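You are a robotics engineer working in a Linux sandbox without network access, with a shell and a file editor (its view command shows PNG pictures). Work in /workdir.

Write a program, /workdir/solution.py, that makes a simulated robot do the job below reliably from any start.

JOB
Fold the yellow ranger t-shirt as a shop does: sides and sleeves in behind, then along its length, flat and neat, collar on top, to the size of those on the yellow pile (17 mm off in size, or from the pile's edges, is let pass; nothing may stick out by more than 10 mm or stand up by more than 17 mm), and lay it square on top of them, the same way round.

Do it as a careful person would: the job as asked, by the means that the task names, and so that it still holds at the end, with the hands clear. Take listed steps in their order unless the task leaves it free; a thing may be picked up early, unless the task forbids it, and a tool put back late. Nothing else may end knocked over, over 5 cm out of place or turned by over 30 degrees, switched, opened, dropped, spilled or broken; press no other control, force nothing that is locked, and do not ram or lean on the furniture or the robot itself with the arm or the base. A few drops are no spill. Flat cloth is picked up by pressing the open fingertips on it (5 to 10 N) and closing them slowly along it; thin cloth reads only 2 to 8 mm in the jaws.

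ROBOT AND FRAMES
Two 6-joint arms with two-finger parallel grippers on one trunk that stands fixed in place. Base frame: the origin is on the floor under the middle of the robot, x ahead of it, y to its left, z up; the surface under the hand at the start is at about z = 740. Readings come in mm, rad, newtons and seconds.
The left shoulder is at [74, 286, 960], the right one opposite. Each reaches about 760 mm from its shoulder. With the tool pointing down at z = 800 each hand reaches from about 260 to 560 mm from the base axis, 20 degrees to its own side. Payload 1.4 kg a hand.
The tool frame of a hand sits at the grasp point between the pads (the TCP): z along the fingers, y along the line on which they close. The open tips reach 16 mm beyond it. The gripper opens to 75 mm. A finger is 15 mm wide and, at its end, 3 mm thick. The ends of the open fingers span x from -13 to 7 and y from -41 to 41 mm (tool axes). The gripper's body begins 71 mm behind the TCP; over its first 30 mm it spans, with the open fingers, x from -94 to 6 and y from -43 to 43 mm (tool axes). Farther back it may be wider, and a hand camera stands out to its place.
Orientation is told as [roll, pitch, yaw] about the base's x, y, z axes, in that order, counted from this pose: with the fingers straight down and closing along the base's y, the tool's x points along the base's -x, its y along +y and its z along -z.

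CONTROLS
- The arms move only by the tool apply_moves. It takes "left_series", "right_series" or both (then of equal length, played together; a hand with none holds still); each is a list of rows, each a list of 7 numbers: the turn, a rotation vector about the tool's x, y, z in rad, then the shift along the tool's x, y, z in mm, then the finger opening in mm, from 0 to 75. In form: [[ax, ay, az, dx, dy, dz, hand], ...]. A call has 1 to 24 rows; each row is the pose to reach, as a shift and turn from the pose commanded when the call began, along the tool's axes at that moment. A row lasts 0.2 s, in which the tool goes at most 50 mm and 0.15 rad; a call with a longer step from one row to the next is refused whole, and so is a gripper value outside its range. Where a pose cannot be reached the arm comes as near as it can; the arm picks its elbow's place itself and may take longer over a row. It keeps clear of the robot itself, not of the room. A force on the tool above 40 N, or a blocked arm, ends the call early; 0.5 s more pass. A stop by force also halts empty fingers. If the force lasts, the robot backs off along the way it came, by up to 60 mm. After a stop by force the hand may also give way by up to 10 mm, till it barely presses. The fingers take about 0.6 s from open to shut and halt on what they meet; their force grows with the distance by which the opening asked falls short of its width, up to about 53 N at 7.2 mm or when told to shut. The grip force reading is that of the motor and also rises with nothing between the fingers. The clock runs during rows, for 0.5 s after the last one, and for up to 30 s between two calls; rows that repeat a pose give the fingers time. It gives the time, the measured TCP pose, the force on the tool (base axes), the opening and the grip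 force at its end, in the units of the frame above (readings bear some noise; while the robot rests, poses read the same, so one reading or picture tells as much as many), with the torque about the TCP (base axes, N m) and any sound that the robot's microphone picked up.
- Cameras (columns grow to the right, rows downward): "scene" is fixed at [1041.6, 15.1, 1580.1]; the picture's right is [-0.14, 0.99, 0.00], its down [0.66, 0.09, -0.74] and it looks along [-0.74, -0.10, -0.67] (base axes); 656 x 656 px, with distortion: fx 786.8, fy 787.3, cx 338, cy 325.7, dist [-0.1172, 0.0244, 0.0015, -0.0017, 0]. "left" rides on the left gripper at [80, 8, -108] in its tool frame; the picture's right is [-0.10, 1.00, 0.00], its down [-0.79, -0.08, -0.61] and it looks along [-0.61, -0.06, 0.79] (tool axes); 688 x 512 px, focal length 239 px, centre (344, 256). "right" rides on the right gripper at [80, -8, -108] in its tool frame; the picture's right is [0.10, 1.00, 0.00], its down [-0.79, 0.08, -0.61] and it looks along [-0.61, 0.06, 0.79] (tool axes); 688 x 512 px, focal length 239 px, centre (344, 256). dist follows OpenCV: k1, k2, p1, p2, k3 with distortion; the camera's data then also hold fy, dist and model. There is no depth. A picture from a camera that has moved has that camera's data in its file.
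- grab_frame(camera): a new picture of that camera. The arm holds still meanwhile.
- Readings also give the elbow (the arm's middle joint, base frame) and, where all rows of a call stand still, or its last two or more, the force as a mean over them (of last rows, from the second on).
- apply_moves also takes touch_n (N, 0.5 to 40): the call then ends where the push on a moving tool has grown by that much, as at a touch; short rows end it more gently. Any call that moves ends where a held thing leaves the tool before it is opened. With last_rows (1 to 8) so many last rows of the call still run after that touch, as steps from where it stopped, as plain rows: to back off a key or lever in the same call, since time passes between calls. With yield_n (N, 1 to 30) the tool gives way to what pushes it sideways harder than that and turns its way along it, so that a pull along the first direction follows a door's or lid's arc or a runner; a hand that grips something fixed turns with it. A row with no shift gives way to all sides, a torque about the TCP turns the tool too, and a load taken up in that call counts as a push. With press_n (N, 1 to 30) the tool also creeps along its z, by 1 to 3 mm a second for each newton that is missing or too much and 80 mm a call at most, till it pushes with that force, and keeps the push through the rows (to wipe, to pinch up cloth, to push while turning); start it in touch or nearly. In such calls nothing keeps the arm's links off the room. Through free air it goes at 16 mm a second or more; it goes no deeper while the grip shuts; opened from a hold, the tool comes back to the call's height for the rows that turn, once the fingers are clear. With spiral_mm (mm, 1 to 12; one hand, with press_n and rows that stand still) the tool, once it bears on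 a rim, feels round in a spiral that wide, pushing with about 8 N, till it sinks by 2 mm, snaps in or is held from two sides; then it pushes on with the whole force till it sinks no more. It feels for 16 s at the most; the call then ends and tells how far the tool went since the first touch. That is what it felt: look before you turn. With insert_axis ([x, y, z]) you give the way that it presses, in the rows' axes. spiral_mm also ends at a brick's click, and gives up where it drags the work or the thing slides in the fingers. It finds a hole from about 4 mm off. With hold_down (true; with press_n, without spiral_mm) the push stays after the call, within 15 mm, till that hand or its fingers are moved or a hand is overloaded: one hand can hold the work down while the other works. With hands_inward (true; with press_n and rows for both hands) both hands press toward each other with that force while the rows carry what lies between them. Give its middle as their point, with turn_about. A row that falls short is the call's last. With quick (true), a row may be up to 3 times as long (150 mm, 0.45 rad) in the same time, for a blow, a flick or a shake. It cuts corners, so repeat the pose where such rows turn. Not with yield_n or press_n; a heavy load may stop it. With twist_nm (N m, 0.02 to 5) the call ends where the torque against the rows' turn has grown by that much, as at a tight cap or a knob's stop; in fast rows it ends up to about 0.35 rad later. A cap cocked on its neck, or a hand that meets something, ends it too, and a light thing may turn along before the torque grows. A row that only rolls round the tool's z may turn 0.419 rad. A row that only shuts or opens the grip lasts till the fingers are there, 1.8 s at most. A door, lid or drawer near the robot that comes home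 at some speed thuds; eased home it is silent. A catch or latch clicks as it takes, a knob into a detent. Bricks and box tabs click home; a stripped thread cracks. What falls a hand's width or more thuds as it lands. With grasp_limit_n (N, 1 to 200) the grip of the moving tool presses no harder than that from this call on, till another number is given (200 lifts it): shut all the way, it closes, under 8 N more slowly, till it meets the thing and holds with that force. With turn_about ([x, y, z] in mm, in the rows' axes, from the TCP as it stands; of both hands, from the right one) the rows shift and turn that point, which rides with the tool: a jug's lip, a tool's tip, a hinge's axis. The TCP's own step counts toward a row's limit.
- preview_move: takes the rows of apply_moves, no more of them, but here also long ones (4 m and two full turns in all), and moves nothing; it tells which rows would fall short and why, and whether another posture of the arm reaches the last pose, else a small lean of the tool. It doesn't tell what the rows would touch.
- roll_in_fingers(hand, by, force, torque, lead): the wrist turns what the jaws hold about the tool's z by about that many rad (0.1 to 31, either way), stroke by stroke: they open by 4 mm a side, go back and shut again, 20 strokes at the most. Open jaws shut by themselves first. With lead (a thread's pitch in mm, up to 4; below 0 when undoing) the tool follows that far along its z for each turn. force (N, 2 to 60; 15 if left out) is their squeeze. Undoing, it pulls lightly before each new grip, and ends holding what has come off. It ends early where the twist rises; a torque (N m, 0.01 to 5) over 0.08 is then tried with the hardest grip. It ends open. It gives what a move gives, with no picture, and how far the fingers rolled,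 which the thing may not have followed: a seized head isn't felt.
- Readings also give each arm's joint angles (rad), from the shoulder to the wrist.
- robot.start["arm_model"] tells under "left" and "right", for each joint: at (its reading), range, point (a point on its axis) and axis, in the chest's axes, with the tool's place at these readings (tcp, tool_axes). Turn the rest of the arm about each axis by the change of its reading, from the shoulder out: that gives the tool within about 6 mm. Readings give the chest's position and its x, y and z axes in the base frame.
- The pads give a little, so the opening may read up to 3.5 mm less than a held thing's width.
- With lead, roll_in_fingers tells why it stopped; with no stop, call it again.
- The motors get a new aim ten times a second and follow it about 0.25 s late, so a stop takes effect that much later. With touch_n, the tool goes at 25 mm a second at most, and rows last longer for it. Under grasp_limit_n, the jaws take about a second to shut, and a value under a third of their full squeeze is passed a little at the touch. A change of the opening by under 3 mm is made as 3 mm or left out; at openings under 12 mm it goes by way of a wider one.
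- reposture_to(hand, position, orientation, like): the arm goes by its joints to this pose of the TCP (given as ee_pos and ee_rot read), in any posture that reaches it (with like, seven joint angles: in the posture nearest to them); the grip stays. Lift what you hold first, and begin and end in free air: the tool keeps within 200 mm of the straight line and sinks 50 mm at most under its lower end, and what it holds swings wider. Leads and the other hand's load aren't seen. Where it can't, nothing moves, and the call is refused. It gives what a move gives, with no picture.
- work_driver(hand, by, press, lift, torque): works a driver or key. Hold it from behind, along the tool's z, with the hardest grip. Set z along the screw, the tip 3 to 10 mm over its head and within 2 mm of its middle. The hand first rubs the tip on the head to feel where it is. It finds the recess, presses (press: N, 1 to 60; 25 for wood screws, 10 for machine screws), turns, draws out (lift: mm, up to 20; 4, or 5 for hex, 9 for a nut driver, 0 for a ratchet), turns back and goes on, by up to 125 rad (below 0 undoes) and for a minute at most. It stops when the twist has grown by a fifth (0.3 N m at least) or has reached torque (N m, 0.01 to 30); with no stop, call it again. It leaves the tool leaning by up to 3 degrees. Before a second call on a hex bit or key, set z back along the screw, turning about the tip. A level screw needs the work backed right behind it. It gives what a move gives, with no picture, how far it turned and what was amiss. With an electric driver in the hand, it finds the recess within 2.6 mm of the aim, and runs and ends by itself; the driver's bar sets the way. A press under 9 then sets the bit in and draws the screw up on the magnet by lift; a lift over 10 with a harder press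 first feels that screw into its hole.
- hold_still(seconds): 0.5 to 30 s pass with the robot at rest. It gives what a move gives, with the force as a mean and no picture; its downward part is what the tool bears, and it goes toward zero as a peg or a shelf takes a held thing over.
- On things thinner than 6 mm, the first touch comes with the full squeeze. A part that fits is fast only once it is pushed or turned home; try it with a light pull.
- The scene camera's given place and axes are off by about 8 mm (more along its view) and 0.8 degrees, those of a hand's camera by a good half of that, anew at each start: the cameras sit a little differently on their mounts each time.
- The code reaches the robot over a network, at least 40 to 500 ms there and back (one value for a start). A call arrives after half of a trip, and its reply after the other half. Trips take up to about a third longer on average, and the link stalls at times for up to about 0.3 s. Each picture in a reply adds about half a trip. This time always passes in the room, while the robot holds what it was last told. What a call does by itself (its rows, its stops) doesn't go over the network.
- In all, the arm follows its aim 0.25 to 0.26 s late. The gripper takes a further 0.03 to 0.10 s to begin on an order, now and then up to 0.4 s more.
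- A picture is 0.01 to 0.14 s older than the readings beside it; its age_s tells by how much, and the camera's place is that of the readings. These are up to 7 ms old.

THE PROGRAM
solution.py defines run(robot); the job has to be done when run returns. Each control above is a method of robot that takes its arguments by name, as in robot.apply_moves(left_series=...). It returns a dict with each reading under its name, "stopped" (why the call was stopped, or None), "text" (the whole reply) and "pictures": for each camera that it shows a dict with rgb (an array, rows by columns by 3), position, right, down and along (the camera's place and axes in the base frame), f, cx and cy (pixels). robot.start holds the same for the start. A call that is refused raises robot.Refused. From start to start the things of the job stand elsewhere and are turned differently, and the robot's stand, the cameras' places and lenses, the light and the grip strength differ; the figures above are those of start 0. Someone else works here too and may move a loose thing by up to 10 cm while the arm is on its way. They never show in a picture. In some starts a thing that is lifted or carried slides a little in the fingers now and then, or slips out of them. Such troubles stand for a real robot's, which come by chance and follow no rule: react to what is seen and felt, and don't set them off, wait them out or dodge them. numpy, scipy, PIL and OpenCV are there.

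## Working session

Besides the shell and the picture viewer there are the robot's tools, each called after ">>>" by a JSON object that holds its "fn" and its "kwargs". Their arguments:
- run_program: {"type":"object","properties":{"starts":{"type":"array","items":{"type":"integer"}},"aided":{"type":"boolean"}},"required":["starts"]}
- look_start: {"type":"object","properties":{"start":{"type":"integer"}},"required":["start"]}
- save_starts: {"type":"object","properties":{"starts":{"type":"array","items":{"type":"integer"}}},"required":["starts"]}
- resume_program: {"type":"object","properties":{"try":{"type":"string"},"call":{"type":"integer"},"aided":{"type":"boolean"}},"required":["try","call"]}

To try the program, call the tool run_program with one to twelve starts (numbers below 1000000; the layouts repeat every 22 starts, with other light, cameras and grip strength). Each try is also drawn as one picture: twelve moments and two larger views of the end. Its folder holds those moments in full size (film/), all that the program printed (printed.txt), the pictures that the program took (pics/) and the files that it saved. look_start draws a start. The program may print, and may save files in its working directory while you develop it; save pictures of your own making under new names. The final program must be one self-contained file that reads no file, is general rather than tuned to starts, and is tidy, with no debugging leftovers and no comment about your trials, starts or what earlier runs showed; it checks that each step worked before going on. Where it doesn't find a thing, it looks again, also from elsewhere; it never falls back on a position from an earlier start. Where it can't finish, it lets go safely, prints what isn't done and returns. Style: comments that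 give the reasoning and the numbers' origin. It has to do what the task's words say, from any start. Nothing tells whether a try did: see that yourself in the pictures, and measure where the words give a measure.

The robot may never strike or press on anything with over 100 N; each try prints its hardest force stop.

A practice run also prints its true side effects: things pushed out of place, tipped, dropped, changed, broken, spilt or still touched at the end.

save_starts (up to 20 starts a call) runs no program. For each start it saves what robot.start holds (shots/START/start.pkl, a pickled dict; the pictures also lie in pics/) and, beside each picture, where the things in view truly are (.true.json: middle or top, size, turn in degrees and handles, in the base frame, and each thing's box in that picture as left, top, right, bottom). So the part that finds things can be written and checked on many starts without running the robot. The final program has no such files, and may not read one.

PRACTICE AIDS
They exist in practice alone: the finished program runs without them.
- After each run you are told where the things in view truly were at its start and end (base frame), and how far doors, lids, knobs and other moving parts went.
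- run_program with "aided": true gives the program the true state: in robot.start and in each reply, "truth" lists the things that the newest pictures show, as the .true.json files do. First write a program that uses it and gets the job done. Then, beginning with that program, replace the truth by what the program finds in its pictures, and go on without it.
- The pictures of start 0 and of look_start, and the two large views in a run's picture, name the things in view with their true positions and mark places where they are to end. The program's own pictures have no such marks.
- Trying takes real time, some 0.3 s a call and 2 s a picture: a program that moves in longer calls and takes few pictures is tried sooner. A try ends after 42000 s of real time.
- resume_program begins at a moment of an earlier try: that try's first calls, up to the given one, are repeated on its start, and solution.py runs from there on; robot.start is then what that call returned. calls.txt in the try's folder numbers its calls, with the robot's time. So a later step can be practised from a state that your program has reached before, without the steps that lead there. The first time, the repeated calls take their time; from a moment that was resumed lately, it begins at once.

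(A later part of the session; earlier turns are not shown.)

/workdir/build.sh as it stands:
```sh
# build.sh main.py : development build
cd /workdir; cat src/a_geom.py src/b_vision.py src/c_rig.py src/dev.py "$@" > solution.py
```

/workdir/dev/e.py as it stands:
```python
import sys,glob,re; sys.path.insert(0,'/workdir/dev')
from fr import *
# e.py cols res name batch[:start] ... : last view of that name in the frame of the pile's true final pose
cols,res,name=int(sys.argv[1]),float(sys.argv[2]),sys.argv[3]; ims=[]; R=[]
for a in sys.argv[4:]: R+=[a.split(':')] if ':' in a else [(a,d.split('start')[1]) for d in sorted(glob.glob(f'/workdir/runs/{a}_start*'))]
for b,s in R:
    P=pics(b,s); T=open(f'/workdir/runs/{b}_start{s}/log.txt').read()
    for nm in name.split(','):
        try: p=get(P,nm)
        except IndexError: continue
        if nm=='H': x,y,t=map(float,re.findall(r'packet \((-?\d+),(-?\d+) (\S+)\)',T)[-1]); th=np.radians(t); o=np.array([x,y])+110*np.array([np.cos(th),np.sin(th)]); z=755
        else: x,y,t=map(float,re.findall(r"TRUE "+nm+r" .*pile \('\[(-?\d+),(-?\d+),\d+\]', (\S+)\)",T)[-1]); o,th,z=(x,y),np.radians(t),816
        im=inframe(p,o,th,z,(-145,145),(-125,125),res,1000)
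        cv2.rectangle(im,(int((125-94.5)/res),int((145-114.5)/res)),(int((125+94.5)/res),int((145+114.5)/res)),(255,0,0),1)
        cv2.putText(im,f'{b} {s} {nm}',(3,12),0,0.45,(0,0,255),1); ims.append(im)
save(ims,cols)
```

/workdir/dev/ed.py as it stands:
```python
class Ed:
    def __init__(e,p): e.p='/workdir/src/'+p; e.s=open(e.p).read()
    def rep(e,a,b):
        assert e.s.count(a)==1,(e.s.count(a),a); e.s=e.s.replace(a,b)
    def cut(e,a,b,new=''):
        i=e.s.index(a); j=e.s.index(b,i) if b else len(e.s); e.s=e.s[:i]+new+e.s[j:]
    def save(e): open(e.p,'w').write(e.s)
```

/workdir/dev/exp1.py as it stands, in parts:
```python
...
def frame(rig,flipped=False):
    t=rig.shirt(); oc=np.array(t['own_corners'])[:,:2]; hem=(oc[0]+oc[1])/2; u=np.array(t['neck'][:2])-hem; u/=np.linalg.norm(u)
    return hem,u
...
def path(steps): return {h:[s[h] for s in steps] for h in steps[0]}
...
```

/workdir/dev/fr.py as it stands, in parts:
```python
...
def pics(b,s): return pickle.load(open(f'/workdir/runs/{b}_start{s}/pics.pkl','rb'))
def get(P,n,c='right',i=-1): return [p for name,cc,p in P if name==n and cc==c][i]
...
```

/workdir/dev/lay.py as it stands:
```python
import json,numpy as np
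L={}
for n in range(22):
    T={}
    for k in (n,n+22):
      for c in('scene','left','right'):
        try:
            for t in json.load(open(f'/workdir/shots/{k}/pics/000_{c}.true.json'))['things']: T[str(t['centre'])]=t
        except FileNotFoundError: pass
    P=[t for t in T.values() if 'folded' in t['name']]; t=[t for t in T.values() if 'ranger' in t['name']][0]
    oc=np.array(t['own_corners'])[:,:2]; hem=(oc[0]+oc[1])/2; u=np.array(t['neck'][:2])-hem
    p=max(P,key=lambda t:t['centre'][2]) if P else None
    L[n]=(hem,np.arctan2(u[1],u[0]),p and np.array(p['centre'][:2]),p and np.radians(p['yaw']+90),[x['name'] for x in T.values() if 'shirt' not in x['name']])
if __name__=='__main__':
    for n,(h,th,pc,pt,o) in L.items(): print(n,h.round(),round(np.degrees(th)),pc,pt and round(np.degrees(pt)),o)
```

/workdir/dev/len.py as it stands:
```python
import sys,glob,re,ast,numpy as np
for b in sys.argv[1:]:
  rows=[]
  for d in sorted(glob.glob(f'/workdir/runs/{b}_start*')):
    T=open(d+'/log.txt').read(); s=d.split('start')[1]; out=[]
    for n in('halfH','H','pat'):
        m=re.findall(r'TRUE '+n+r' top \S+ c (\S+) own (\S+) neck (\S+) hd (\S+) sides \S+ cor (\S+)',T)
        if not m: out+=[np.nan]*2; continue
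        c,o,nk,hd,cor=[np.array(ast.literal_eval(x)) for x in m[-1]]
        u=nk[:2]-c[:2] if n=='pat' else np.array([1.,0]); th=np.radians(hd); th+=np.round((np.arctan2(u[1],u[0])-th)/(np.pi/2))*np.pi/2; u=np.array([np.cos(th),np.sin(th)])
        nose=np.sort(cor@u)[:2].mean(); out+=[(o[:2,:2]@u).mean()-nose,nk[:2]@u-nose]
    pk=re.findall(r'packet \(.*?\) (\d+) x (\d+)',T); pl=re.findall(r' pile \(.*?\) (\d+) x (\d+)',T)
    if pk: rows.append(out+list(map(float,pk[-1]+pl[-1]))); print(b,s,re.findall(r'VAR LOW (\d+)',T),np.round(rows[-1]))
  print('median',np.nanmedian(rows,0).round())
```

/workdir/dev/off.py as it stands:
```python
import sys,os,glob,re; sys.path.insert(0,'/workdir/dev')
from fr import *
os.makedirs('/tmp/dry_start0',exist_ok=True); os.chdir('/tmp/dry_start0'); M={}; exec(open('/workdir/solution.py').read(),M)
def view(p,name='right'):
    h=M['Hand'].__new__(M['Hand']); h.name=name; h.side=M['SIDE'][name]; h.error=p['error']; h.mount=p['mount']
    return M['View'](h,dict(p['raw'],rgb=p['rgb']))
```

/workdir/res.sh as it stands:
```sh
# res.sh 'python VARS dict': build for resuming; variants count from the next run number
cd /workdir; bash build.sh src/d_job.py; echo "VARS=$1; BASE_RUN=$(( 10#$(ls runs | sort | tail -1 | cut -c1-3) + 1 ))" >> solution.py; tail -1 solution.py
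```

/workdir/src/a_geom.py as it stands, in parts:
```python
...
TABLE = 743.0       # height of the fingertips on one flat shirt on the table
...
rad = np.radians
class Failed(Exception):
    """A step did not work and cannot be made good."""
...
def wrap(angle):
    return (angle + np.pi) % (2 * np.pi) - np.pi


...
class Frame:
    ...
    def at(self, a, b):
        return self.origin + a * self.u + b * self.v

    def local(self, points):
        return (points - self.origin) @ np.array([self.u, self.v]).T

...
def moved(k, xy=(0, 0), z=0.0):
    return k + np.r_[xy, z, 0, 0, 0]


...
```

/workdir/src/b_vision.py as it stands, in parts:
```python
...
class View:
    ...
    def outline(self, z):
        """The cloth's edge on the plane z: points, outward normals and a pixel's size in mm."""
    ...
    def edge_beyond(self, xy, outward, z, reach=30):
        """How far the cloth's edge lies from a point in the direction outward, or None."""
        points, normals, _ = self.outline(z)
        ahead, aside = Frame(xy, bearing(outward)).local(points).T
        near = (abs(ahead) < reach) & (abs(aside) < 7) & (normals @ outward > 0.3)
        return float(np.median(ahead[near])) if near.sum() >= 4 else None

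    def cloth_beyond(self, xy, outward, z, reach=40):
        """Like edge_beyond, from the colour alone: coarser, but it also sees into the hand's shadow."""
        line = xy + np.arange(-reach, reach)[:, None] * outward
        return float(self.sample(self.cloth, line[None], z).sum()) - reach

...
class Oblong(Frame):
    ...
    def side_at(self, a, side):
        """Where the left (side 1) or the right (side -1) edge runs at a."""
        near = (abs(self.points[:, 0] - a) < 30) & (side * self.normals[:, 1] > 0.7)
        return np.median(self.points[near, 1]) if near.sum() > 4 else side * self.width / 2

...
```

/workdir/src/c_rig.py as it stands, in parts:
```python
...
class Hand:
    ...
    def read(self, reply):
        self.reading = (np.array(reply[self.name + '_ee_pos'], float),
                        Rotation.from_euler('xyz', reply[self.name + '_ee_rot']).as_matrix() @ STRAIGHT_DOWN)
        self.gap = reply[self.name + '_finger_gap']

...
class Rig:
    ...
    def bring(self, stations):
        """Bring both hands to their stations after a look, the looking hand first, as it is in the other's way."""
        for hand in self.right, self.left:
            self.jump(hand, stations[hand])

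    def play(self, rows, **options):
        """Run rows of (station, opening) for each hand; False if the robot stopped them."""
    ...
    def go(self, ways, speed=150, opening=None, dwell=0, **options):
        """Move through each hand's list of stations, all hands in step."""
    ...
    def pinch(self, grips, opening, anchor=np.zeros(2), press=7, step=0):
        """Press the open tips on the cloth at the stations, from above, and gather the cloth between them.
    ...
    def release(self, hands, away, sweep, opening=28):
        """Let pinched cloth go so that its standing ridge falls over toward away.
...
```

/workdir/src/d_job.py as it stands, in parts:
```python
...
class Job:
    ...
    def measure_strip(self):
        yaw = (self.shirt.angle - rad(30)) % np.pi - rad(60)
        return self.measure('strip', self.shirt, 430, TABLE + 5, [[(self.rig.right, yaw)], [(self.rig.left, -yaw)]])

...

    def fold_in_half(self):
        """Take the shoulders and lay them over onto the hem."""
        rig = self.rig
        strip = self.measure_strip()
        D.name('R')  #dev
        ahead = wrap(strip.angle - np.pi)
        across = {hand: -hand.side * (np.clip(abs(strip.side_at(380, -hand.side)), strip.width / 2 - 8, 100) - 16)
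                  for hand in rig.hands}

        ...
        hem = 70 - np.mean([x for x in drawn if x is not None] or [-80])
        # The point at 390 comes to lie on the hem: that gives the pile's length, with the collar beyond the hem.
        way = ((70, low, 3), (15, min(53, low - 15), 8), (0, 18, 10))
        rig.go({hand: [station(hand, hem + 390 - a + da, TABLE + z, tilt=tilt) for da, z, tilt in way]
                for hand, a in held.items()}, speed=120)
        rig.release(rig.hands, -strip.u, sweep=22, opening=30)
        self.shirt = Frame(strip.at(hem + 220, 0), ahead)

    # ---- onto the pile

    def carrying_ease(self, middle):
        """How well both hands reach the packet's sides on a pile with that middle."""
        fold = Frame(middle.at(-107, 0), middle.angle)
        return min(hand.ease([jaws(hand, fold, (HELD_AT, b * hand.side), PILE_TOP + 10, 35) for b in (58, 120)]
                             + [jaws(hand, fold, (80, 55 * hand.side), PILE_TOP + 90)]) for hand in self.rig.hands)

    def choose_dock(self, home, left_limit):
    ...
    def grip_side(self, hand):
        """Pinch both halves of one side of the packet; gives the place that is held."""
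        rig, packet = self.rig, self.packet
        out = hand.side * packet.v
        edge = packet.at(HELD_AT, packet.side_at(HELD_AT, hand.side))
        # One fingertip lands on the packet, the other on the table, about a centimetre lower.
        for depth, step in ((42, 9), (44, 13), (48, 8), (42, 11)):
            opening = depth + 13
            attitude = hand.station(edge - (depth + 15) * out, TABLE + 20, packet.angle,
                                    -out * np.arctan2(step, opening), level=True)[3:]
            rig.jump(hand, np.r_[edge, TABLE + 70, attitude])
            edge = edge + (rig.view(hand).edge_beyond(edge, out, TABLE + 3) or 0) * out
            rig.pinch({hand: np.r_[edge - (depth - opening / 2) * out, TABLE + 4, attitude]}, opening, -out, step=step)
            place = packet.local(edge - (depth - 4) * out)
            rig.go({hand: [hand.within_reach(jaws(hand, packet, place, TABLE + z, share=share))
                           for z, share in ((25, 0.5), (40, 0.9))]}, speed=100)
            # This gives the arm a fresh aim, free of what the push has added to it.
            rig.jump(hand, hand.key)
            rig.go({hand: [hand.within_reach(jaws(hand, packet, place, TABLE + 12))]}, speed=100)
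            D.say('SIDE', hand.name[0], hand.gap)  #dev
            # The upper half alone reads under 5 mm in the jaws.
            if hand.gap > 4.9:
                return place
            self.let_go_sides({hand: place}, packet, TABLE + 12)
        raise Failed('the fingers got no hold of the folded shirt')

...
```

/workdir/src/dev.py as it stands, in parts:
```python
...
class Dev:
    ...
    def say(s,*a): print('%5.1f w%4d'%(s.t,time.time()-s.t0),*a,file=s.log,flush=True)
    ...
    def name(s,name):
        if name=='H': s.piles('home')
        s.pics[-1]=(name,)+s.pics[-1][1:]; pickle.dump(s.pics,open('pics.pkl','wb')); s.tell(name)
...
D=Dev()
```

```bash
cd /workdir; cat > /tmp/e2.py <<'E'
import sys; sys.path.insert(0,'/workdir/dev')
from ed import Ed
e=Ed('d_job.py')
e.cut('''    def fold_in_half(self):''','''    # ---- onto the pile''','''    def find_hem(self, strip):
        """Where the middle of the hem has been drawn to, in the strip's frame."""
        views = [self.rig.view(hand) for hand in self.rig.hands]
        D.name('halfH')  #dev
        seen = [view.edge_beyond(strip.at(130, 0), -strip.u, TABLE, reach=70) for view in views]
        if seen == [None, None]:
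            raise Failed('the hem is not to be seen')
        a = 130 - np.mean([offset for offset in seen if offset is not None])
        # Each hand sees the corner on its own side from nearly straight above.
        corners = []
        for view in views:
            q = strip.local(view.outline(TABLE + 3)[0]) * [1, -view.hand.side]
            near = (abs(q - [a, 90]) < [18, 50]).all(1)
            corners.append(np.percentile(q[near, 1], 95) if near.sum() > 9 else strip.width / 2)
        D.say('drawn', seen, a, corners)  #dev
        return a, (corners[1] - corners[0]) / 2

    def fold_in_half(self):
        """Take the shoulders and lay them over onto the hem."""
        rig = self.rig
        strip = self.measure_strip()
        D.name('R')  #dev
        ahead = wrap(strip.angle - np.pi)
        spread = {hand: np.clip(abs(strip.side_at(380, -hand.side)), strip.width / 2 - 8, 100) - 16 for hand in rig.hands}

        def station(hand, a, z, level=False, wider=20, tilt=0, aside=0):
            # The hands stand side by side only if they lean apart. In the air they
            # aim wider, as the soft arms give way before the cloth between them is taut.
            return hand.station(strip.at(a, aside - hand.side * (spread[hand] + wider)), z, ahead - hand.side * np.pi / 2,
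                                hand.side * strip.v * rad(33) + strip.u * rad(tilt), level)

        def shoulder(hand):
            # A sleeve's fold may cut across the corner; then the grip moves in toward the collar.
            view = rig.view(hand)
            for spread[hand] in np.linspace(spread[hand], 62, 5):
                a = 425 + view.cloth_beyond(strip.at(425, -hand.side * spread[hand]), strip.u, TABLE + 2)
                if a > 412:
                    break
            D.say('edge', hand.name, a, spread[hand])  #dev
            return np.clip(a, 400, 440)

        held, empty = {}, rig.hands
        rig.bring({hand: station(hand, 425, TABLE + 60) for hand in rig.hands})
        # One fingertip lands on the shoulder, the other on the table, some 3 mm lower.
        # The hand's true tilt is known to a few degrees only, so further tries vary it.
        for dip, depth in ((4, 32), (8, 34), (1, 38), (6, 42), (3, 48)):
            held.update({hand: shoulder(hand) - depth for hand in empty})
            rig.pinch({hand: station(hand, held[hand] + 20, TABLE + 1, level=True, wider=0, tilt=-dip) for hand in empty}, 40, -strip.u)
            empty = [hand for hand in empty if hand.gap < 1.4]
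            if not empty:
                break
            rig.play({hand: [(hand.key, 40)] * 2 for hand in empty})
            rig.go({hand: [moved(hand.key, z=30), station(hand, 425, TABLE + 60)] for hand in empty})
        else:
            raise Failed('the fingers got no hold of the shoulders')
        # Lifting draws the strip nearer, so that the hem comes well within reach. Then the hands go
        # over at 95 mm: higher up a sleeve can hang free and swing out, lower they shove the hem along.
        way = ((25, 85), (85, 170), (45, 140), (0, 105), (-60, 95), (-130, 98))
        rig.go({hand: [station(hand, a + da, TABLE + z) for da, z in way] for hand, a in held.items()}, speed=120)
        hem, astray = self.find_hem(strip)
        # The point at 394 comes to lie on the hem: that gives the pile's length, with the collar beyond the hem.
        # The collar has strayed sideways a third as far as the hem, and the hands make up the rest.
        way = ((70, 95, 3), (15, 53, 8), (0, 18, 10))
        rig.go({hand: [station(hand, hem + 394 - a + da, TABLE + z, tilt=tilt, aside=np.clip(astray, -22, 22) * 2 / 3)
                       for da, z, tilt in way] for hand, a in held.items()}, speed=120)
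        rig.release(rig.hands, -strip.u, sweep=22, opening=30)
        self.shirt = Frame(strip.at(hem + 220, 0), ahead)

''')
e.rep('((42, 9), (44, 13), (48, 8), (42, 11))','((42, 9), (46, 5), (44, 13), (50, 7))')
e.save()
E
python3 /tmp/e2.py; bash build.sh src/d_job.py
cat > dev/low3.py <<'E'
import sys,ast,types; sys.path.insert(0,'/workdir/dev')
from off import *
Frame=M['Frame']; rows=[]; M['D'].name=lambda n:0
for b in sys.argv[1:]:
  for d in sorted(glob.glob(f'/workdir/runs/{b}_start*')):
    T=open(d+'/log.txt').read(); s=d.split('start')[1]
    if 'TRUE H ' not in T: continue
    P=pics(b,s); x,y,t,l,w=map(float,re.findall(r'strip \((\S+),(\S+) (\S+)\) (\d+) x (\d+)',T)[-1]); strip=Frame((x,y),np.radians(t)); strip.width=w
    G=lambda n:[np.array(ast.literal_eval(z)) for z in re.findall(r'TRUE '+n+r' top \S+ c (\S+) own (\S+) neck (\S+)',T)[-1]]
    d0,d1=strip.local(G('R')[1][:2,:2]),strip.local(G('halfH')[1][:2,:2]); sh=(d1-d0).mean(0)
    V={'left':view(get(P,'fold_in_half','left'),'left'),'right':view(get(P,'halfH'),'right')}
    job=types.SimpleNamespace(rig=types.SimpleNamespace(hands=['left','right'],view=V.get)); r=M['Job'].find_hem(job,strip)
    rows.append(np.array(r)-sh); print(s,sh.round(),np.round(r),re.findall(r'drawn (.*)',T))
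print(np.nanmean(rows,0).round(1),np.nanstd(rows,0).round(1))
E
python3 dev/low3.py 044 045; python3 dev/len.py 045
```

```text
5610 [151.  -4.] [153.  -7.] ['[-87.8266742060073, -79.31098710775547]']
5615 [147.   9.] [150.   8.] ['[-78.89313922413979, -79.83073687772513]']
5622 [148.   7.] [148.   1.] ['[-76.79505374132863, -79.94914720414106]']
5625 [148. -15.] [156. -29.] ['[-89.76807744627014, -82.57740245685416]']
5641 [152.   1.] [149.   2.] ['[-79.25141950623606, -77.52913451622707]']
5651 [152. -11.] [152. -12.] ['[-85.65078437951917, -77.79734744353658]']
5652 [159.  -2.] [160. -13.] ['[None, -88.65598134992202]']
5653 [154.   1.] [154.   5.] ['[-83.72187737177609, -84.00112853525681]']
5657 [158.  10.] [155.  12.] ['[-83.41716944217184, -86.95923075439349]']
5661 [152. -17.] [150. -20.] ['[-81.66318965494764, -78.15119026047336]']
5668 [154.   5.] [151.  -0.] ['[-79.61039510535414, -81.40283887100924]']
5678 [147.   8.] [145.  -4.] ['[-76.28028332046964, -73.58693374331308]']
5679 [150.   6.] [149.   9.] ['[-76.9281846033264, -80.51820366722428]']
5682 [150.   5.] [145.   7.] ['[-73.0691413457971, -75.96836242610192]']
5687 [149.  -1.] [146.  -7.] ['[-73.82309631651967, -78.08048005794957]']
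5702 [151. -11.] [151. -21.] ['[-85.07759398731123, -78.10654543760232]']
5707 [153.  -2.] [150.   2.] ['[-80.63201519429612, -79.17061522742529]']
5708 [150.  -3.] [147.  -2.] ['[-80.01156018126349, -74.31511536781076]']
5714 [146.  22.] [140.  20.] ['[-66.54809393168148, -74.31637835005624]']
5728 [154.   2.] [149.  -3.] ['[-78.6414403456479, -79.9582194415796]']
5733 [148.  -3.] [144.  -8.] ['[-74.6728363949572, -74.84643513525313]']
5737 [151.  -0.] [145.   2.] ['[-76.30897498707125, -74.22316883143985]']
5738 [153.   8.] [152.   2.] ['[-83.47728471174744, -82.06434133425755]']
[-1.4 -3.1] [3.1 5.1]
045 5678 ['60'] [203.  77. 181. 207. 184. 214. 203. 203. 226. 202.]
045 5679 ['60'] [223. 113. 177. 204. 180. 205. 205. 190. 214. 192.]
045 5682 ['60'] [218. 108. 182. 202. 185. 205. 211. 199. 211. 198.]
045 5687 ['60'] [213. 106. 180. 191. 185. 211. 213. 191. 217. 196.]
045 5702 ['76'] [205.  93. 181. 203. 182. 209. 209. 194. 215. 204.]
045 5707 ['76'] [210.  98. 173. 213. 179. 216. 216. 189. 226. 195.]
045 5708 ['76'] [212.  99. 173. 208. 180. 212. 212. 184. 219. 188.]
045 5714 ['76'] [218. 100. 172. 209. 176. 213. 212. 203. 217. 201.]
045 5728 ['92'] [203.  93. 172. 217. 173. 213. 221. 193. 223. 199.]
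045 5733 ['92'] [215.  97. 181. 219.  nan  nan 217. 203. 215. 179.]
045 5737 ['92'] [208.  95. 171. 205. 177. 212. 208. 191. 217. 196.]
045 5738 ['92'] [196.  83. 177. 149. 176. 165. 212. 197. 208. 195.]
median [211.  97. 177. 206. 180. 212. 212. 194. 217. 196.]
```

```bash
cd /workdir; grep -n "hem + " src/d_job_044.py src/d_job_043.py src/d_job_045.py; cat dev/len.py; python3 dev/len.py 044; python3 dev/e.py 6 0.9 pat 045
```

```text
src/d_job_044.py:177:        end = laid.at(a_hem + half, 0) - back * (FOLD_LINE - 23)
src/d_job_044.py:366:        rig.go({hand: [station(hand, hem + 398 - a + da, TABLE + z, tilt=tilt) for da, z, tilt in ((70, 98, 3), (15, 53, 8), (0, 18, 10))]
src/d_job_044.py:369:        self.shirt = Frame(strip.at(hem + 220, 0), ahead)
src/d_job_043.py:128:        end = laid.at(a_hem + half, 0) - back * (FOLD_LINE - 23)
src/d_job_043.py:264:            end = hem + 414 - over - a
src/d_job_043.py:270:        self.shirt = Frame(strip.at(hem + 220, 0), ahead)
src/d_job_045.py:180:        end = laid.at(a_hem + half, 0) - back * (FOLD_LINE - 23)
src/d_job_045.py:373:        rig.go({hand: [station(hand, hem + 390 - a + da, TABLE + z, tilt=tilt) for da, z, tilt in way]
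src/d_job_045.py:376:        self.shirt = Frame(strip.at(hem + 220, 0), ahead)
import sys,glob,re,ast,numpy as np
for b in sys.argv[1:]:
  rows=[]
  for d in sorted(glob.glob(f'/workdir/runs/{b}_start*')):
    T=open(d+'/log.txt').read(); s=d.split('start')[1]; out=[]
    for n in('halfH','H','pat'):
        m=re.findall(r'TRUE '+n+r' top \S+ c (\S+) own (\S+) neck (\S+) hd (\S+) sides \S+ cor (\S+)',T)
        if not m: out+=[np.nan]*2; continue
        c,o,nk,hd,cor=[np.array(ast.literal_eval(x)) for x in m[-1]]
        u=nk[:2]-c[:2] if n=='pat' else np.array([1.,0]); th=np.radians(hd); th+=np.round((np.arctan2(u[1],u[0])-th)/(np.pi/2))*np.pi/2; u=np.array([np.cos(th),np.sin(th)])
        nose=np.sort(cor@u)[:2].mean(); out+=[(o[:2,:2]@u).mean()-nose,nk[:2]@u-nose]
    pk=re.findall(r'packet \(.*?\) (\d+) x (\d+)',T); pl=re.findall(r' pile \(.*?\) (\d+) x (\d+)',T)
    if pk: rows.append(out+list(map(float,pk[-1]+pl[-1]))); print(b,s,re.findall(r'VAR LOW (\d+)',T),np.round(rows[-1]))
  print('median',np.nanmedian(rows,0).round())
044 5610 [] [176.  67. 172. 214. 174. 220. 221. 195. 229. 197.]
044 5615 [] [205.  95. 178. 205. 183. 213. 208. 199. 217. 206.]
044 5622 [] [188.  73. 176. 212. 177. 214. 218. 191. 217. 195.]
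044 5625 [] [174.  75. 171. 220. 170. 218. 226. 196. 226. 211.]
044 5641 [] [189.  80. 171. 197. 180. 210. 204. 195. 226. 198.]
044 5651 [] [181.  74. 167. 208. 170. 210. 205. 201. 231. 197.]
044 5652 [] [197.  86. 182. 216. 185. 221. 218. 199. 226. 204.]
044 5653 [] [193.  87. 170. 202. 177. 211. 209. 193. 221. 196.]
044 5657 [] [187.  92. 168. 207. 172. 208. 211. 203. 216. 195.]
044 5661 [] [199.  83. 182. 213. 185. 214. 219. 201. 223. 203.]
044 5668 [] [194.  77. 173. 212. 173. 210. 214. 191. 219. 197.]
median [189.  80. 172. 212. 177. 213. 214. 196. 223. 197.]
```

View /workdir/dev/m.png

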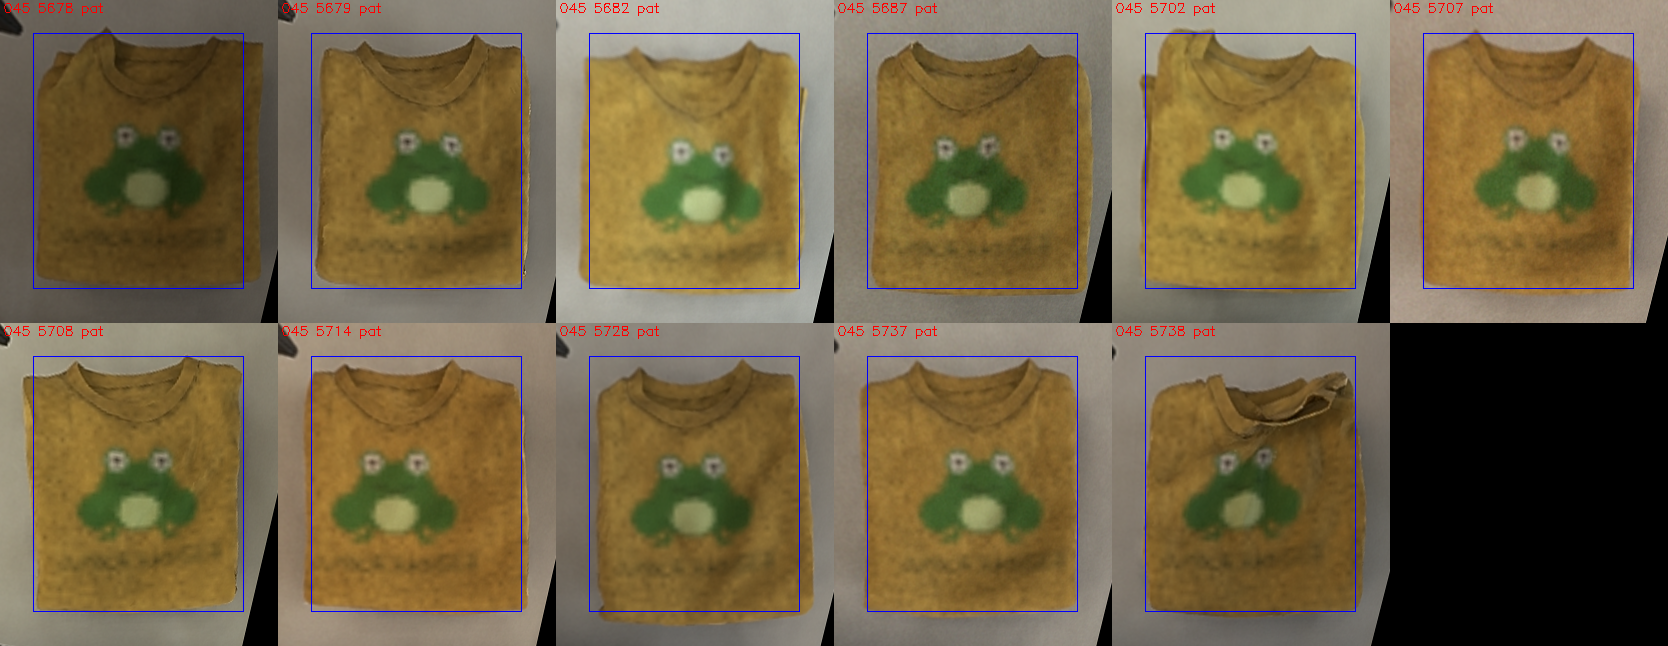

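```bash
cd /workdir; sed -i 's/The point at 394 comes/The point at 384 comes/; s/hem + 394 - a/hem + 384 - a/' src/d_job.py; bash build.sh src/d_job.py; tail -3 solution.py; cat dev/fake.py | head -60; timeout 500 python3 dev/fake.py 0 3 14; python3 -c "
print([22*(261+i)+l for i,l in enumerate([0,1,2,5,7,12,13,14,15,19,20,21])])"
```

```text
    done &= carry_out(robot, [(job.clear_hands, 'clearing the hands')])
    if done:
        print('The shirt lies folded on the pile.')
import sys,pickle,json,os,inspect,numpy as np,cv2,time
sys.path.insert(0,'/workdir/dev')
from lay import L
from scipy.spatial.transform import Rotation
# dry run: an ideal arm, cloth drawn where the program expects it
class Fake:
    class Refused(Exception): pass
    def __init__(s,M,n):
        s.M=M; s.start=pickle.load(open(f'/workdir/shots/{n}/start.pkl','rb')); s.lay=L[n]; s.r=dict(s.start); s.R0=M['STRAIGHT_DOWN']
        s.P={h:(np.array(s.r[h+'_ee_pos']),Rotation.from_euler('xyz',s.r[h+'_ee_rot']).as_matrix()@s.R0) for h in('left','right')}; s.mount={}
        for h,(p,R) in s.P.items(): c,A=M['camera_pose'](s.start['pictures'][h]); s.mount[h]=(R.T@(c-p),R.T@A)
    def out(s):
        for h,(p,R) in s.P.items(): s.r[h+'_ee_pos']=(p+[0,0,max(0,743-(p+R@s.M['TIPS'])[2])]).tolist(); s.r[h+'_ee_rot']=Rotation.from_matrix(R@s.R0).as_euler('xyz').tolist()
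        return dict(s.r)
    def reposture_to(s,hand,position,orientation,like): s.P[hand]=(np.array(position),Rotation.from_euler('xyz',orientation).as_matrix()@s.R0); s.r['t']+=1.5; s.r[hand+'_joint angles']=like; return s.out()
    def apply_moves(s,**kw):
        for h in('left','right'):
            rows=kw.get(h+'_series')
            if rows:
                a=np.array([[0]*7]+rows); assert len(rows)<=24; T=s.M['turn']
                assert np.linalg.norm(np.diff(a[:,3:6],axis=0),axis=1).max()<=50,'step'
                w=max(np.linalg.norm(s.M['turn_vector'](T(x[:3]).T@T(y[:3]))) for x,y in zip(a,a[1:])); assert w<=0.15,('turn',w)
                p,R=s.P[h]; s.P[h]=(p+R@a[-1,3:6],R@T(a[-1,:3])); n=len(rows); s.r[h+'_finger_gap']=max(6,rows[-1][6])
                if 'insert_axis' in kw and n==3: s.P[h]=(s.P[h][0]+30*R@kw['insert_axis'],s.P[h][1])
        s.r['t']+=n*.2+.8; return s.out()
    def hold_still(s,seconds): return s.out()
    def grab_frame(s,camera):
        M=s.M; F=M['Frame']
        if camera=='scene': return {'pictures':{'scene':s.start['pictures']['scene']}}
        st=inspect.stack(); names=[f.function for f in st]; job=[f.frame.f_locals['self'] for f in st if type(f.frame.f_locals.get('self')).__name__=='Job'][0]
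        p,R=s.P[camera]; c=p+R@s.mount[camera][0]; A=R@s.mount[camera][1]
        v,u=np.mgrid[:512:2,:688:2]; ray=np.stack([(u-344)/239,(v-256)/239,np.ones(u.shape)],-1)@A.T; im=np.full((256,344,3),(150,140,130),np.uint8)
        def draw(poly,z,col):
            xy=c[:2]+ray[...,:2]*((z-c[2])/np.minimum(ray[...,2],-1e-3))[...,None]; m=np.zeros((2400,2400),np.uint8); cv2.fillPoly(m,[np.round(poly+1200).astype(np.int32)],1)
            im[cv2.remap(m,(xy[...,0]+1200).astype(np.float32),(xy[...,1]+1200).astype(np.float32),cv2.INTER_NEAREST)>0]=col
        box=lambda a0,a1,w:np.array([(a0,w),(a1,w),(a1,-w),(a0,-w)],float); Y=(170,130,40); S=M['SHIRT']; placed=getattr(job,'placed',False)
        if 'fold_second_side' in names or 'measure_turned' in names: sh=job.shirt.world(np.c_[S[:,0],np.maximum(S[:,1]*job.side,-96)*job.side])
        elif 'fold_in_half' in names and 'view' in names and s.r['left_finger_gap']<7: sh=job.shirt.world(box(112,332,94))
        elif 'swing_round' in names or 'fold_in_half' in names: sh=job.shirt.world(box(0,432,94))
        elif job.pile_top>810: sh=None; placed=True
        elif 'lab' in names or 'lay_on_pile' in names or 'bring_pile_near' in names: sh=job.shirt.world(box(0,215,94))
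        else: sh=F(s.lay[0],s.lay[1]).world(S)
        if not placed: draw(sh,743,Y)
        pile=F(s.lay[2],s.lay[3]) if s.lay[2] is not None else F((512,-476),0)
        if 'push_pile' in names: l=st[names.index('push_pile')].frame.f_locals; s.pile=M['between'](l['start'],l['end'],l['shares'][-1])
        pile=getattr(s,'pile',pile)
        for z in (750,765,780,792): draw(pile.world(box(-113,102,90)),z,Y)
        draw(pile.world(box(-60,0,40)),802,(50,110,45))
        return {'pictures':{camera:dict(rgb=cv2.resize(im,(688,512)),position=c,right=A[:,0],down=A[:,1],along=A[:,2],f=239.,cx=344.5,cy=256.5)}}
if __name__=='__main__':
    for n in sys.argv[1:]:
        d=f'/tmp/dry_start{n}'; os.makedirs(d,exist_ok=True); os.chdir(d); M={}; exec(open('/workdir/solution.py').read(),M)
        M['pickle']=type('P',(),{'dump':staticmethod(lambda *a:0)}); f=Fake(M,int(n)%22); M['run'](f)
        print('--',n,'t',round(f.r['t']),[l.strip()[:3]+l.strip()[11:].replace('PATH slack','') for l in open('log.txt') if 'PATH' in l or 'UNR' in l or 'Error' in l or 'Failed' in l])
The shirt lies folded on the pile.
-- 0 t 224 []
The shirt lies folded on the pile.
-- 3 t 219 ['40. l -0.05 4 [ 171.  220. 1108.] [-80.  35. -26.]']
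The shirt lies folded on the pile.
-- 14 t 199 []
[5742, 5765, 5788, 5813, 5837, 5864, 5887, 5910, 5933, 5959, 5982, 6005]
```

>>> {"fn": "run_program", "kwargs": {"starts": [5742,5765,5788,5813,5837,5864,5887,5910,5933,5959,5982,6005], "aided": true}}

```text
start 5742: the program ran to its end; ended at 220 s after 162 calls; force stops 0; side effects: none; picture: runs/046_start5742/film.png
truly, at the start (base frame, mm): yellow ranger t-shirt middle [431.0, -85.0, 742.0], its own corners (two of the hem, then the upper outer ends) [[186.0, 62.0, 742.0], [214.0, -270.0, 742.0], [566.0, -327.0, 743.0], [524.0, 176.0, 743.0]], the middle of its top edge [633.0, -68.0, 742.0], 100% lying open; folded yellow t-shirt middle [354.0, -588.0, 792.0], turned -120.0 degrees; folded yellow t-shirt middle [359.0, -590.0, 771.0], turned -119.0 degrees; folded yellow t-shirt middle [356.0, -583.0, 750.0], turned -122.0 degrees
truly, at the end (base frame, mm): yellow ranger t-shirt middle [344.0, -579.0, 814.0], its own corners (two of the hem, then the upper outer ends) [[427.0, -596.0, 810.0], [387.0, -645.0, 814.0], [344.0, -593.0, 807.0], [353.0, -650.0, 817.0]], the middle of its top edge [449.0, -635.0, 804.0], 29% lying open
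The shirt lies folded on the pile.

start 5765: the program ran to its end; ended at 239 s after 169 calls; force stops 0; side effects: none; picture: runs/046_start5765/film.png
truly, at the start (base frame, mm): yellow ranger t-shirt middle [494.0, -44.0, 742.0], its own corners (two of the hem, then the upper outer ends) [[234.0, 72.0, 742.0], [301.0, -254.0, 742.0], [657.0, -268.0, 743.0], [555.0, 226.0, 743.0]], the middle of its top edge [693.0, -3.0, 742.0], 100% lying open; folded yellow t-shirt middle [363.0, -487.0, 792.0], turned -61.0 degrees; folded yellow t-shirt middle [372.0, -488.0, 771.0], turned -60.0 degrees; folded yellow t-shirt middle [365.0, -487.0, 750.0], turned -62.0 degrees
truly, at the end (base frame, mm): yellow ranger t-shirt middle [369.0, -490.0, 814.0], its own corners (two of the hem, then the upper outer ends) [[415.0, -425.0, 809.0], [436.0, -480.0, 813.0], [411.0, -479.0, 807.0], [436.0, -514.0, 817.0]], the middle of its top edge [456.0, -431.0, 804.0], 28% lying open; folded yellow t-shirt middle [385.0, -475.0, 792.0], turned -60.0 degrees; folded yellow t-shirt middle [393.0, -475.0, 771.0], turned -60.0 degrees; folded yellow t-shirt middle [387.0, -477.0, 750.0], turned -62.0 degrees
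The shirt lies folded on the pile.

start 5788: the program ran to its end; ended at 221 s after 162 calls; force stops 0; side effects: none; picture: runs/046_start5788/film.png
truly, at the start (base frame, mm): yellow ranger t-shirt middle [412.0, -39.0, 742.0], its own corners (two of the hem, then the upper outer ends) [[198.0, 150.0, 742.0], [165.0, -182.0, 742.0], [501.0, -301.0, 743.0], [551.0, 201.0, 743.0]], the middle of its top edge [614.0, -59.0, 742.0], 100% lying open; folded yellow t-shirt middle [347.0, -488.0, 792.0], turned -115.0 degrees; folded yellow t-shirt middle [354.0, -491.0, 771.0], turned -114.0 degrees; folded yellow t-shirt middle [351.0, -482.0, 750.0], turned -117.0 degrees
truly, at the end (base frame, mm): yellow ranger t-shirt middle [332.0, -487.0, 813.0], its own corners (two of the hem, then the upper outer ends) [[421.0, -490.0, 805.0], [376.0, -554.0, 814.0], [387.0, -488.0, 807.0], [345.0, -542.0, 820.0]], the middle of its top edge [443.0, -530.0, 804.0], 31% lying open
The shirt lies folded on the pile.

start 5813: the program ran to its end; ended at 274 s after 169 calls; force stops 0; side effects: none; picture: runs/046_start5813/film.png
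truly, at the start (base frame, mm): yellow ranger t-shirt middle [450.0, -26.0, 742.0], its own corners (two of the hem, then the upper outer ends) [[257.0, 183.0, 742.0], [190.0, -143.0, 742.0], [512.0, -297.0, 743.0], [613.0, 198.0, 743.0]], the middle of its top edge [649.0, -67.0, 742.0], 100% lying open; folded yellow t-shirt middle [331.0, -508.0, 792.0], turned -75.0 degrees; folded yellow t-shirt middle [342.0, -505.0, 771.0], turned -74.0 degrees; folded yellow t-shirt middle [335.0, -499.0, 750.0], turned -77.0 degrees
truly, at the end (base frame, mm): yellow ranger t-shirt middle [333.0, -513.0, 813.0], its own corners (two of the hem, then the upper outer ends) [[393.0, -463.0, 811.0], [413.0, -527.0, 812.0], [370.0, -451.0, 819.0], [388.0, -531.0, 807.0]], the middle of its top edge [442.0, -475.0, 804.0], 30% lying open
The shirt lies folded on the pile.

start 5837: the program ran to its end; ended at 242 s after 186 calls; force stops 0; side effects: none; picture: runs/046_start5837/film.png
truly, at the start (base frame, mm): yellow ranger t-shirt middle [519.0, -52.0, 742.0], its own corners (two of the hem, then the upper outer ends) [[252.0, 50.0, 742.0], [338.0, -272.0, 742.0], [694.0, -266.0, 743.0], [565.0, 222.0, 743.0]], the middle of its top edge [715.0, 0.0, 742.0], 100% lying open; folded yellow t-shirt middle [412.0, -484.0, 792.0], turned -102.0 degrees; folded yellow t-shirt middle [421.0, -495.0, 771.0], turned -101.0 degrees; folded yellow t-shirt middle [416.0, -487.0, 750.0], turned -103.0 degrees
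truly, at the end (base frame, mm): yellow ranger t-shirt middle [411.0, -482.0, 815.0], its own corners (two of the hem, then the upper outer ends) [[538.0, -457.0, 823.0], [507.0, -537.0, 813.0], [436.0, -438.0, 811.0], [439.0, -527.0, 817.0]], the middle of its top edge [468.0, -515.0, 823.0], 25% lying open; folded yellow t-shirt middle [429.0, -486.0, 792.0], turned -104.0 degrees; folded yellow t-shirt middle [437.0, -494.0, 771.0], turned -102.0 degrees; folded yellow t-shirt middle [431.0, -491.0, 750.0], turned -104.0 degrees
The shirt lies folded on the pile.

start 5864: the program ran to its end; ended at 241 s after 163 calls; force stops 0; side effects: none; picture: runs/046_start5864/film.png
truly, at the start (base frame, mm): yellow ranger t-shirt middle [429.0, 110.0, 742.0], its own corners (two of the hem, then the upper outer ends) [[207.0, 289.0, 742.0], [189.0, -43.0, 742.0], [530.0, -148.0, 743.0], [557.0, 356.0, 743.0]], the middle of its top edge [632.0, 99.0, 742.0], 100% lying open; folded yellow t-shirt middle [441.0, -367.0, 792.0], turned -95.0 degrees; folded yellow t-shirt middle [452.0, -372.0, 771.0], turned -94.0 degrees; folded yellow t-shirt middle [446.0, -368.0, 750.0], turned -96.0 degrees
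truly, at the end (base frame, mm): yellow ranger t-shirt middle [424.0, -368.0, 813.0], its own corners (two of the hem, then the upper outer ends) [[496.0, -329.0, 812.0], [495.0, -410.0, 809.0], [475.0, -329.0, 820.0], [463.0, -386.0, 807.0]], the middle of its top edge [543.0, -391.0, 804.0], 32% lying open; folded yellow t-shirt middle [451.0, -377.0, 771.0], turned -94.0 degrees; folded yellow t-shirt middle [445.0, -377.0, 750.0], turned -96.0 degrees
The shirt lies folded on the pile.

start 5887: the program ran to its end; ended at 250 s after 162 calls; force stops 0; side effects: none; picture: runs/046_start5887/film.png
truly, at the start (base frame, mm): yellow ranger t-shirt middle [496.0, 13.0, 742.0], its own corners (two of the hem, then the upper outer ends) [[237.0, 132.0, 742.0], [301.0, -195.0, 742.0], [657.0, -213.0, 743.0], [560.0, 283.0, 743.0]], the middle of its top edge [695.0, 52.0, 742.0], 100% lying open; folded yellow t-shirt middle [450.0, -385.0, 792.0], turned -91.0 degrees; folded yellow t-shirt middle [461.0, -387.0, 771.0], turned -90.0 degrees; folded yellow t-shirt middle [454.0, -383.0, 750.0], turned -93.0 degrees
truly, at the end (base frame, mm): yellow ranger t-shirt middle [435.0, -386.0, 814.0], its own corners (two of the hem, then the upper outer ends) [[511.0, -340.0, 813.0], [497.0, -420.0, 815.0], [482.0, -352.0, 807.0], [480.0, -433.0, 817.0]], the middle of its top edge [534.0, -405.0, 804.0], 28% lying open; folded yellow t-shirt middle [466.0, -385.0, 771.0], turned -88.0 degrees; folded yellow t-shirt middle [458.0, -386.0, 750.0], turned -90.0 degrees
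The shirt lies folded on the pile.

start 5910: the program ran to its end; ended at 226 s after 148 calls; force stops 0; side effects: none; picture: runs/046_start5910/film.png
truly, at the start (base frame, mm): yellow ranger t-shirt middle [537.0, 94.0, 742.0], its own corners (two of the hem, then the upper outer ends) [[278.0, 213.0, 742.0], [342.0, -114.0, 742.0], [698.0, -131.0, 743.0], [601.0, 364.0, 743.0]], the middle of its top edge [736.0, 133.0, 742.0], 100% lying open; folded yellow t-shirt middle [400.0, -286.0, 792.0], turned -84.0 degrees; folded yellow t-shirt middle [412.0, -282.0, 771.0], turned -83.0 degrees; folded yellow t-shirt middle [406.0, -279.0, 750.0], turned -86.0 degrees
truly, at the end (base frame, mm): yellow ranger t-shirt middle [381.0, -287.0, 814.0], its own corners (two of the hem, then the upper outer ends) [[453.0, -240.0, 808.0], [445.0, -321.0, 812.0], [381.0, -323.0, 815.0], [431.0, -328.0, 820.0]], the middle of its top edge [497.0, -271.0, 804.0], 29% lying open; folded yellow t-shirt middle [401.0, -282.0, 792.0], turned -83.0 degrees; folded yellow t-shirt middle [413.0, -279.0, 771.0], turned -83.0 degrees; folded yellow t-shirt middle [406.0, -277.0, 750.0], turned -85.0 degrees
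The shirt lies folded on the pile.

start 5933: the program ran to its end; ended at 280 s after 176 calls; force stops 1, the hardest at 40 N; side effects: none; picture: runs/046_start5933/film.png
truly, at the start (base frame, mm): yellow ranger t-shirt middle [418.0, -136.0, 742.0], its own corners (two of the hem, then the upper outer ends) [[179.0, 20.0, 742.0], [194.0, -313.0, 742.0], [544.0, -383.0, 743.0], [521.0, 121.0, 743.0]], the middle of its top edge [621.0, -127.0, 742.0], 100% lying open; folded yellow t-shirt middle [389.0, -618.0, 792.0], turned -71.0 degrees; folded yellow t-shirt middle [400.0, -617.0, 771.0], turned -70.0 degrees; folded yellow t-shirt middle [393.0, -612.0, 750.0], turned -72.0 degrees
truly, at the end (base frame, mm): yellow ranger t-shirt middle [391.0, -621.0, 814.0], its own corners (two of the hem, then the upper outer ends) [[466.0, -554.0, 816.0], [461.0, -616.0, 813.0], [420.0, -680.0, 816.0], [442.0, -652.0, 821.0]], the middle of its top edge [492.0, -566.0, 804.0], 28% lying open; folded yellow t-shirt middle [410.0, -610.0, 792.0], turned -70.0 degrees; folded yellow t-shirt middle [421.0, -605.0, 771.0], turned -70.0 degrees; folded yellow t-shirt middle [414.0, -601.0, 750.0], turned -71.0 degrees
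The shirt lies folded on the pile.

start 5959: the program ran to its end; ended at 295 s after 196 calls; force stops 0; side effects: none; picture: runs/046_start5959/film.png
truly, at the start (base frame, mm): yellow ranger t-shirt middle [541.0, -52.0, 742.0], its own corners (two of the hem, then the upper outer ends) [[324.0, 134.0, 742.0], [296.0, -198.0, 742.0], [634.0, -313.0, 743.0], [676.0, 190.0, 743.0]], the middle of its top edge [743.0, -69.0, 742.0], 100% lying open
truly, at the end (base frame, mm): yellow ranger t-shirt middle [476.0, -450.0, 816.0], its own corners (two of the hem, then the upper outer ends) [[546.0, -473.0, 810.0], [518.0, -527.0, 807.0], [533.0, -440.0, 823.0], [478.0, -463.0, 808.0]], the middle of its top edge [567.0, -531.0, 804.0], 28% lying open; folded yellow t-shirt middle [485.0, -471.0, 792.0], turned -124.0 degrees; folded yellow t-shirt middle [491.0, -472.0, 771.0], turned -123.0 degrees; folded yellow t-shirt middle [488.0, -465.0, 750.0], turned -121.0 degrees
The shirt lies folded on the pile.

start 5982: the program ran to its end; ended at 260 s after 181 calls; force stops 0; side effects: none; picture: runs/046_start5982/film.png
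truly, at the start (base frame, mm): yellow ranger t-shirt middle [492.0, -115.0, 742.0], its own corners (two of the hem, then the upper outer ends) [[210.0, -67.0, 742.0], [356.0, -366.0, 742.0], [705.0, -292.0, 743.0], [485.0, 162.0, 743.0]], the middle of its top edge [674.0, -27.0, 742.0], 100% lying open; folded yellow t-shirt middle [494.0, -552.0, 792.0], turned -103.0 degrees; folded yellow t-shirt middle [503.0, -563.0, 771.0], turned -102.0 degrees; folded yellow t-shirt middle [498.0, -554.0, 750.0], turned -105.0 degrees
truly, at the end (base frame, mm): yellow ranger t-shirt middle [477.0, -550.0, 813.0], its own corners (two of the hem, then the upper outer ends) [[550.0, -547.0, 810.0], [535.0, -607.0, 814.0], [501.0, -557.0, 807.0], [534.0, -600.0, 822.0]], the middle of its top edge [584.0, -594.0, 804.0], 30% lying open; folded yellow t-shirt middle [484.0, -551.0, 792.0], turned -104.0 degrees; folded yellow t-shirt middle [494.0, -559.0, 771.0], turned -104.0 degrees; folded yellow t-shirt middle [489.0, -555.0, 750.0], turned -105.0 degrees
The shirt lies folded on the pile.

start 6005: the program ran to its end; ended at 244 s after 149 calls; force stops 0; side effects: none; picture: runs/046_start6005/film.png
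truly, at the start (base frame, mm): yellow ranger t-shirt middle [414.0, 74.0, 742.0], its own corners (two of the hem, then the upper outer ends) [[174.0, 228.0, 742.0], [192.0, -104.0, 742.0], [542.0, -172.0, 743.0], [515.0, 332.0, 743.0]], the middle of its top edge [617.0, 85.0, 742.0], 100% lying open; folded yellow t-shirt middle [362.0, -335.0, 792.0], turned -99.0 degrees; folded yellow t-shirt middle [371.0, -344.0, 771.0], turned -98.0 degrees; folded yellow t-shirt middle [366.0, -340.0, 750.0], turned -100.0 degrees
truly, at the end (base frame, mm): yellow ranger t-shirt middle [354.0, -330.0, 813.0], its own corners (two of the hem, then the upper outer ends) [[436.0, -300.0, 811.0], [426.0, -380.0, 809.0], [415.0, -294.0, 821.0], [358.0, -353.0, 807.0]], the middle of its top edge [468.0, -358.0, 804.0], 30% lying open; folded yellow t-shirt middle [363.0, -333.0, 792.0], turned -98.0 degrees; folded yellow t-shirt middle [372.0, -342.0, 771.0], turned -97.0 degrees; folded yellow t-shirt middle [366.0, -338.0, 750.0], turned -100.0 degrees
The shirt lies folded on the pile.
```

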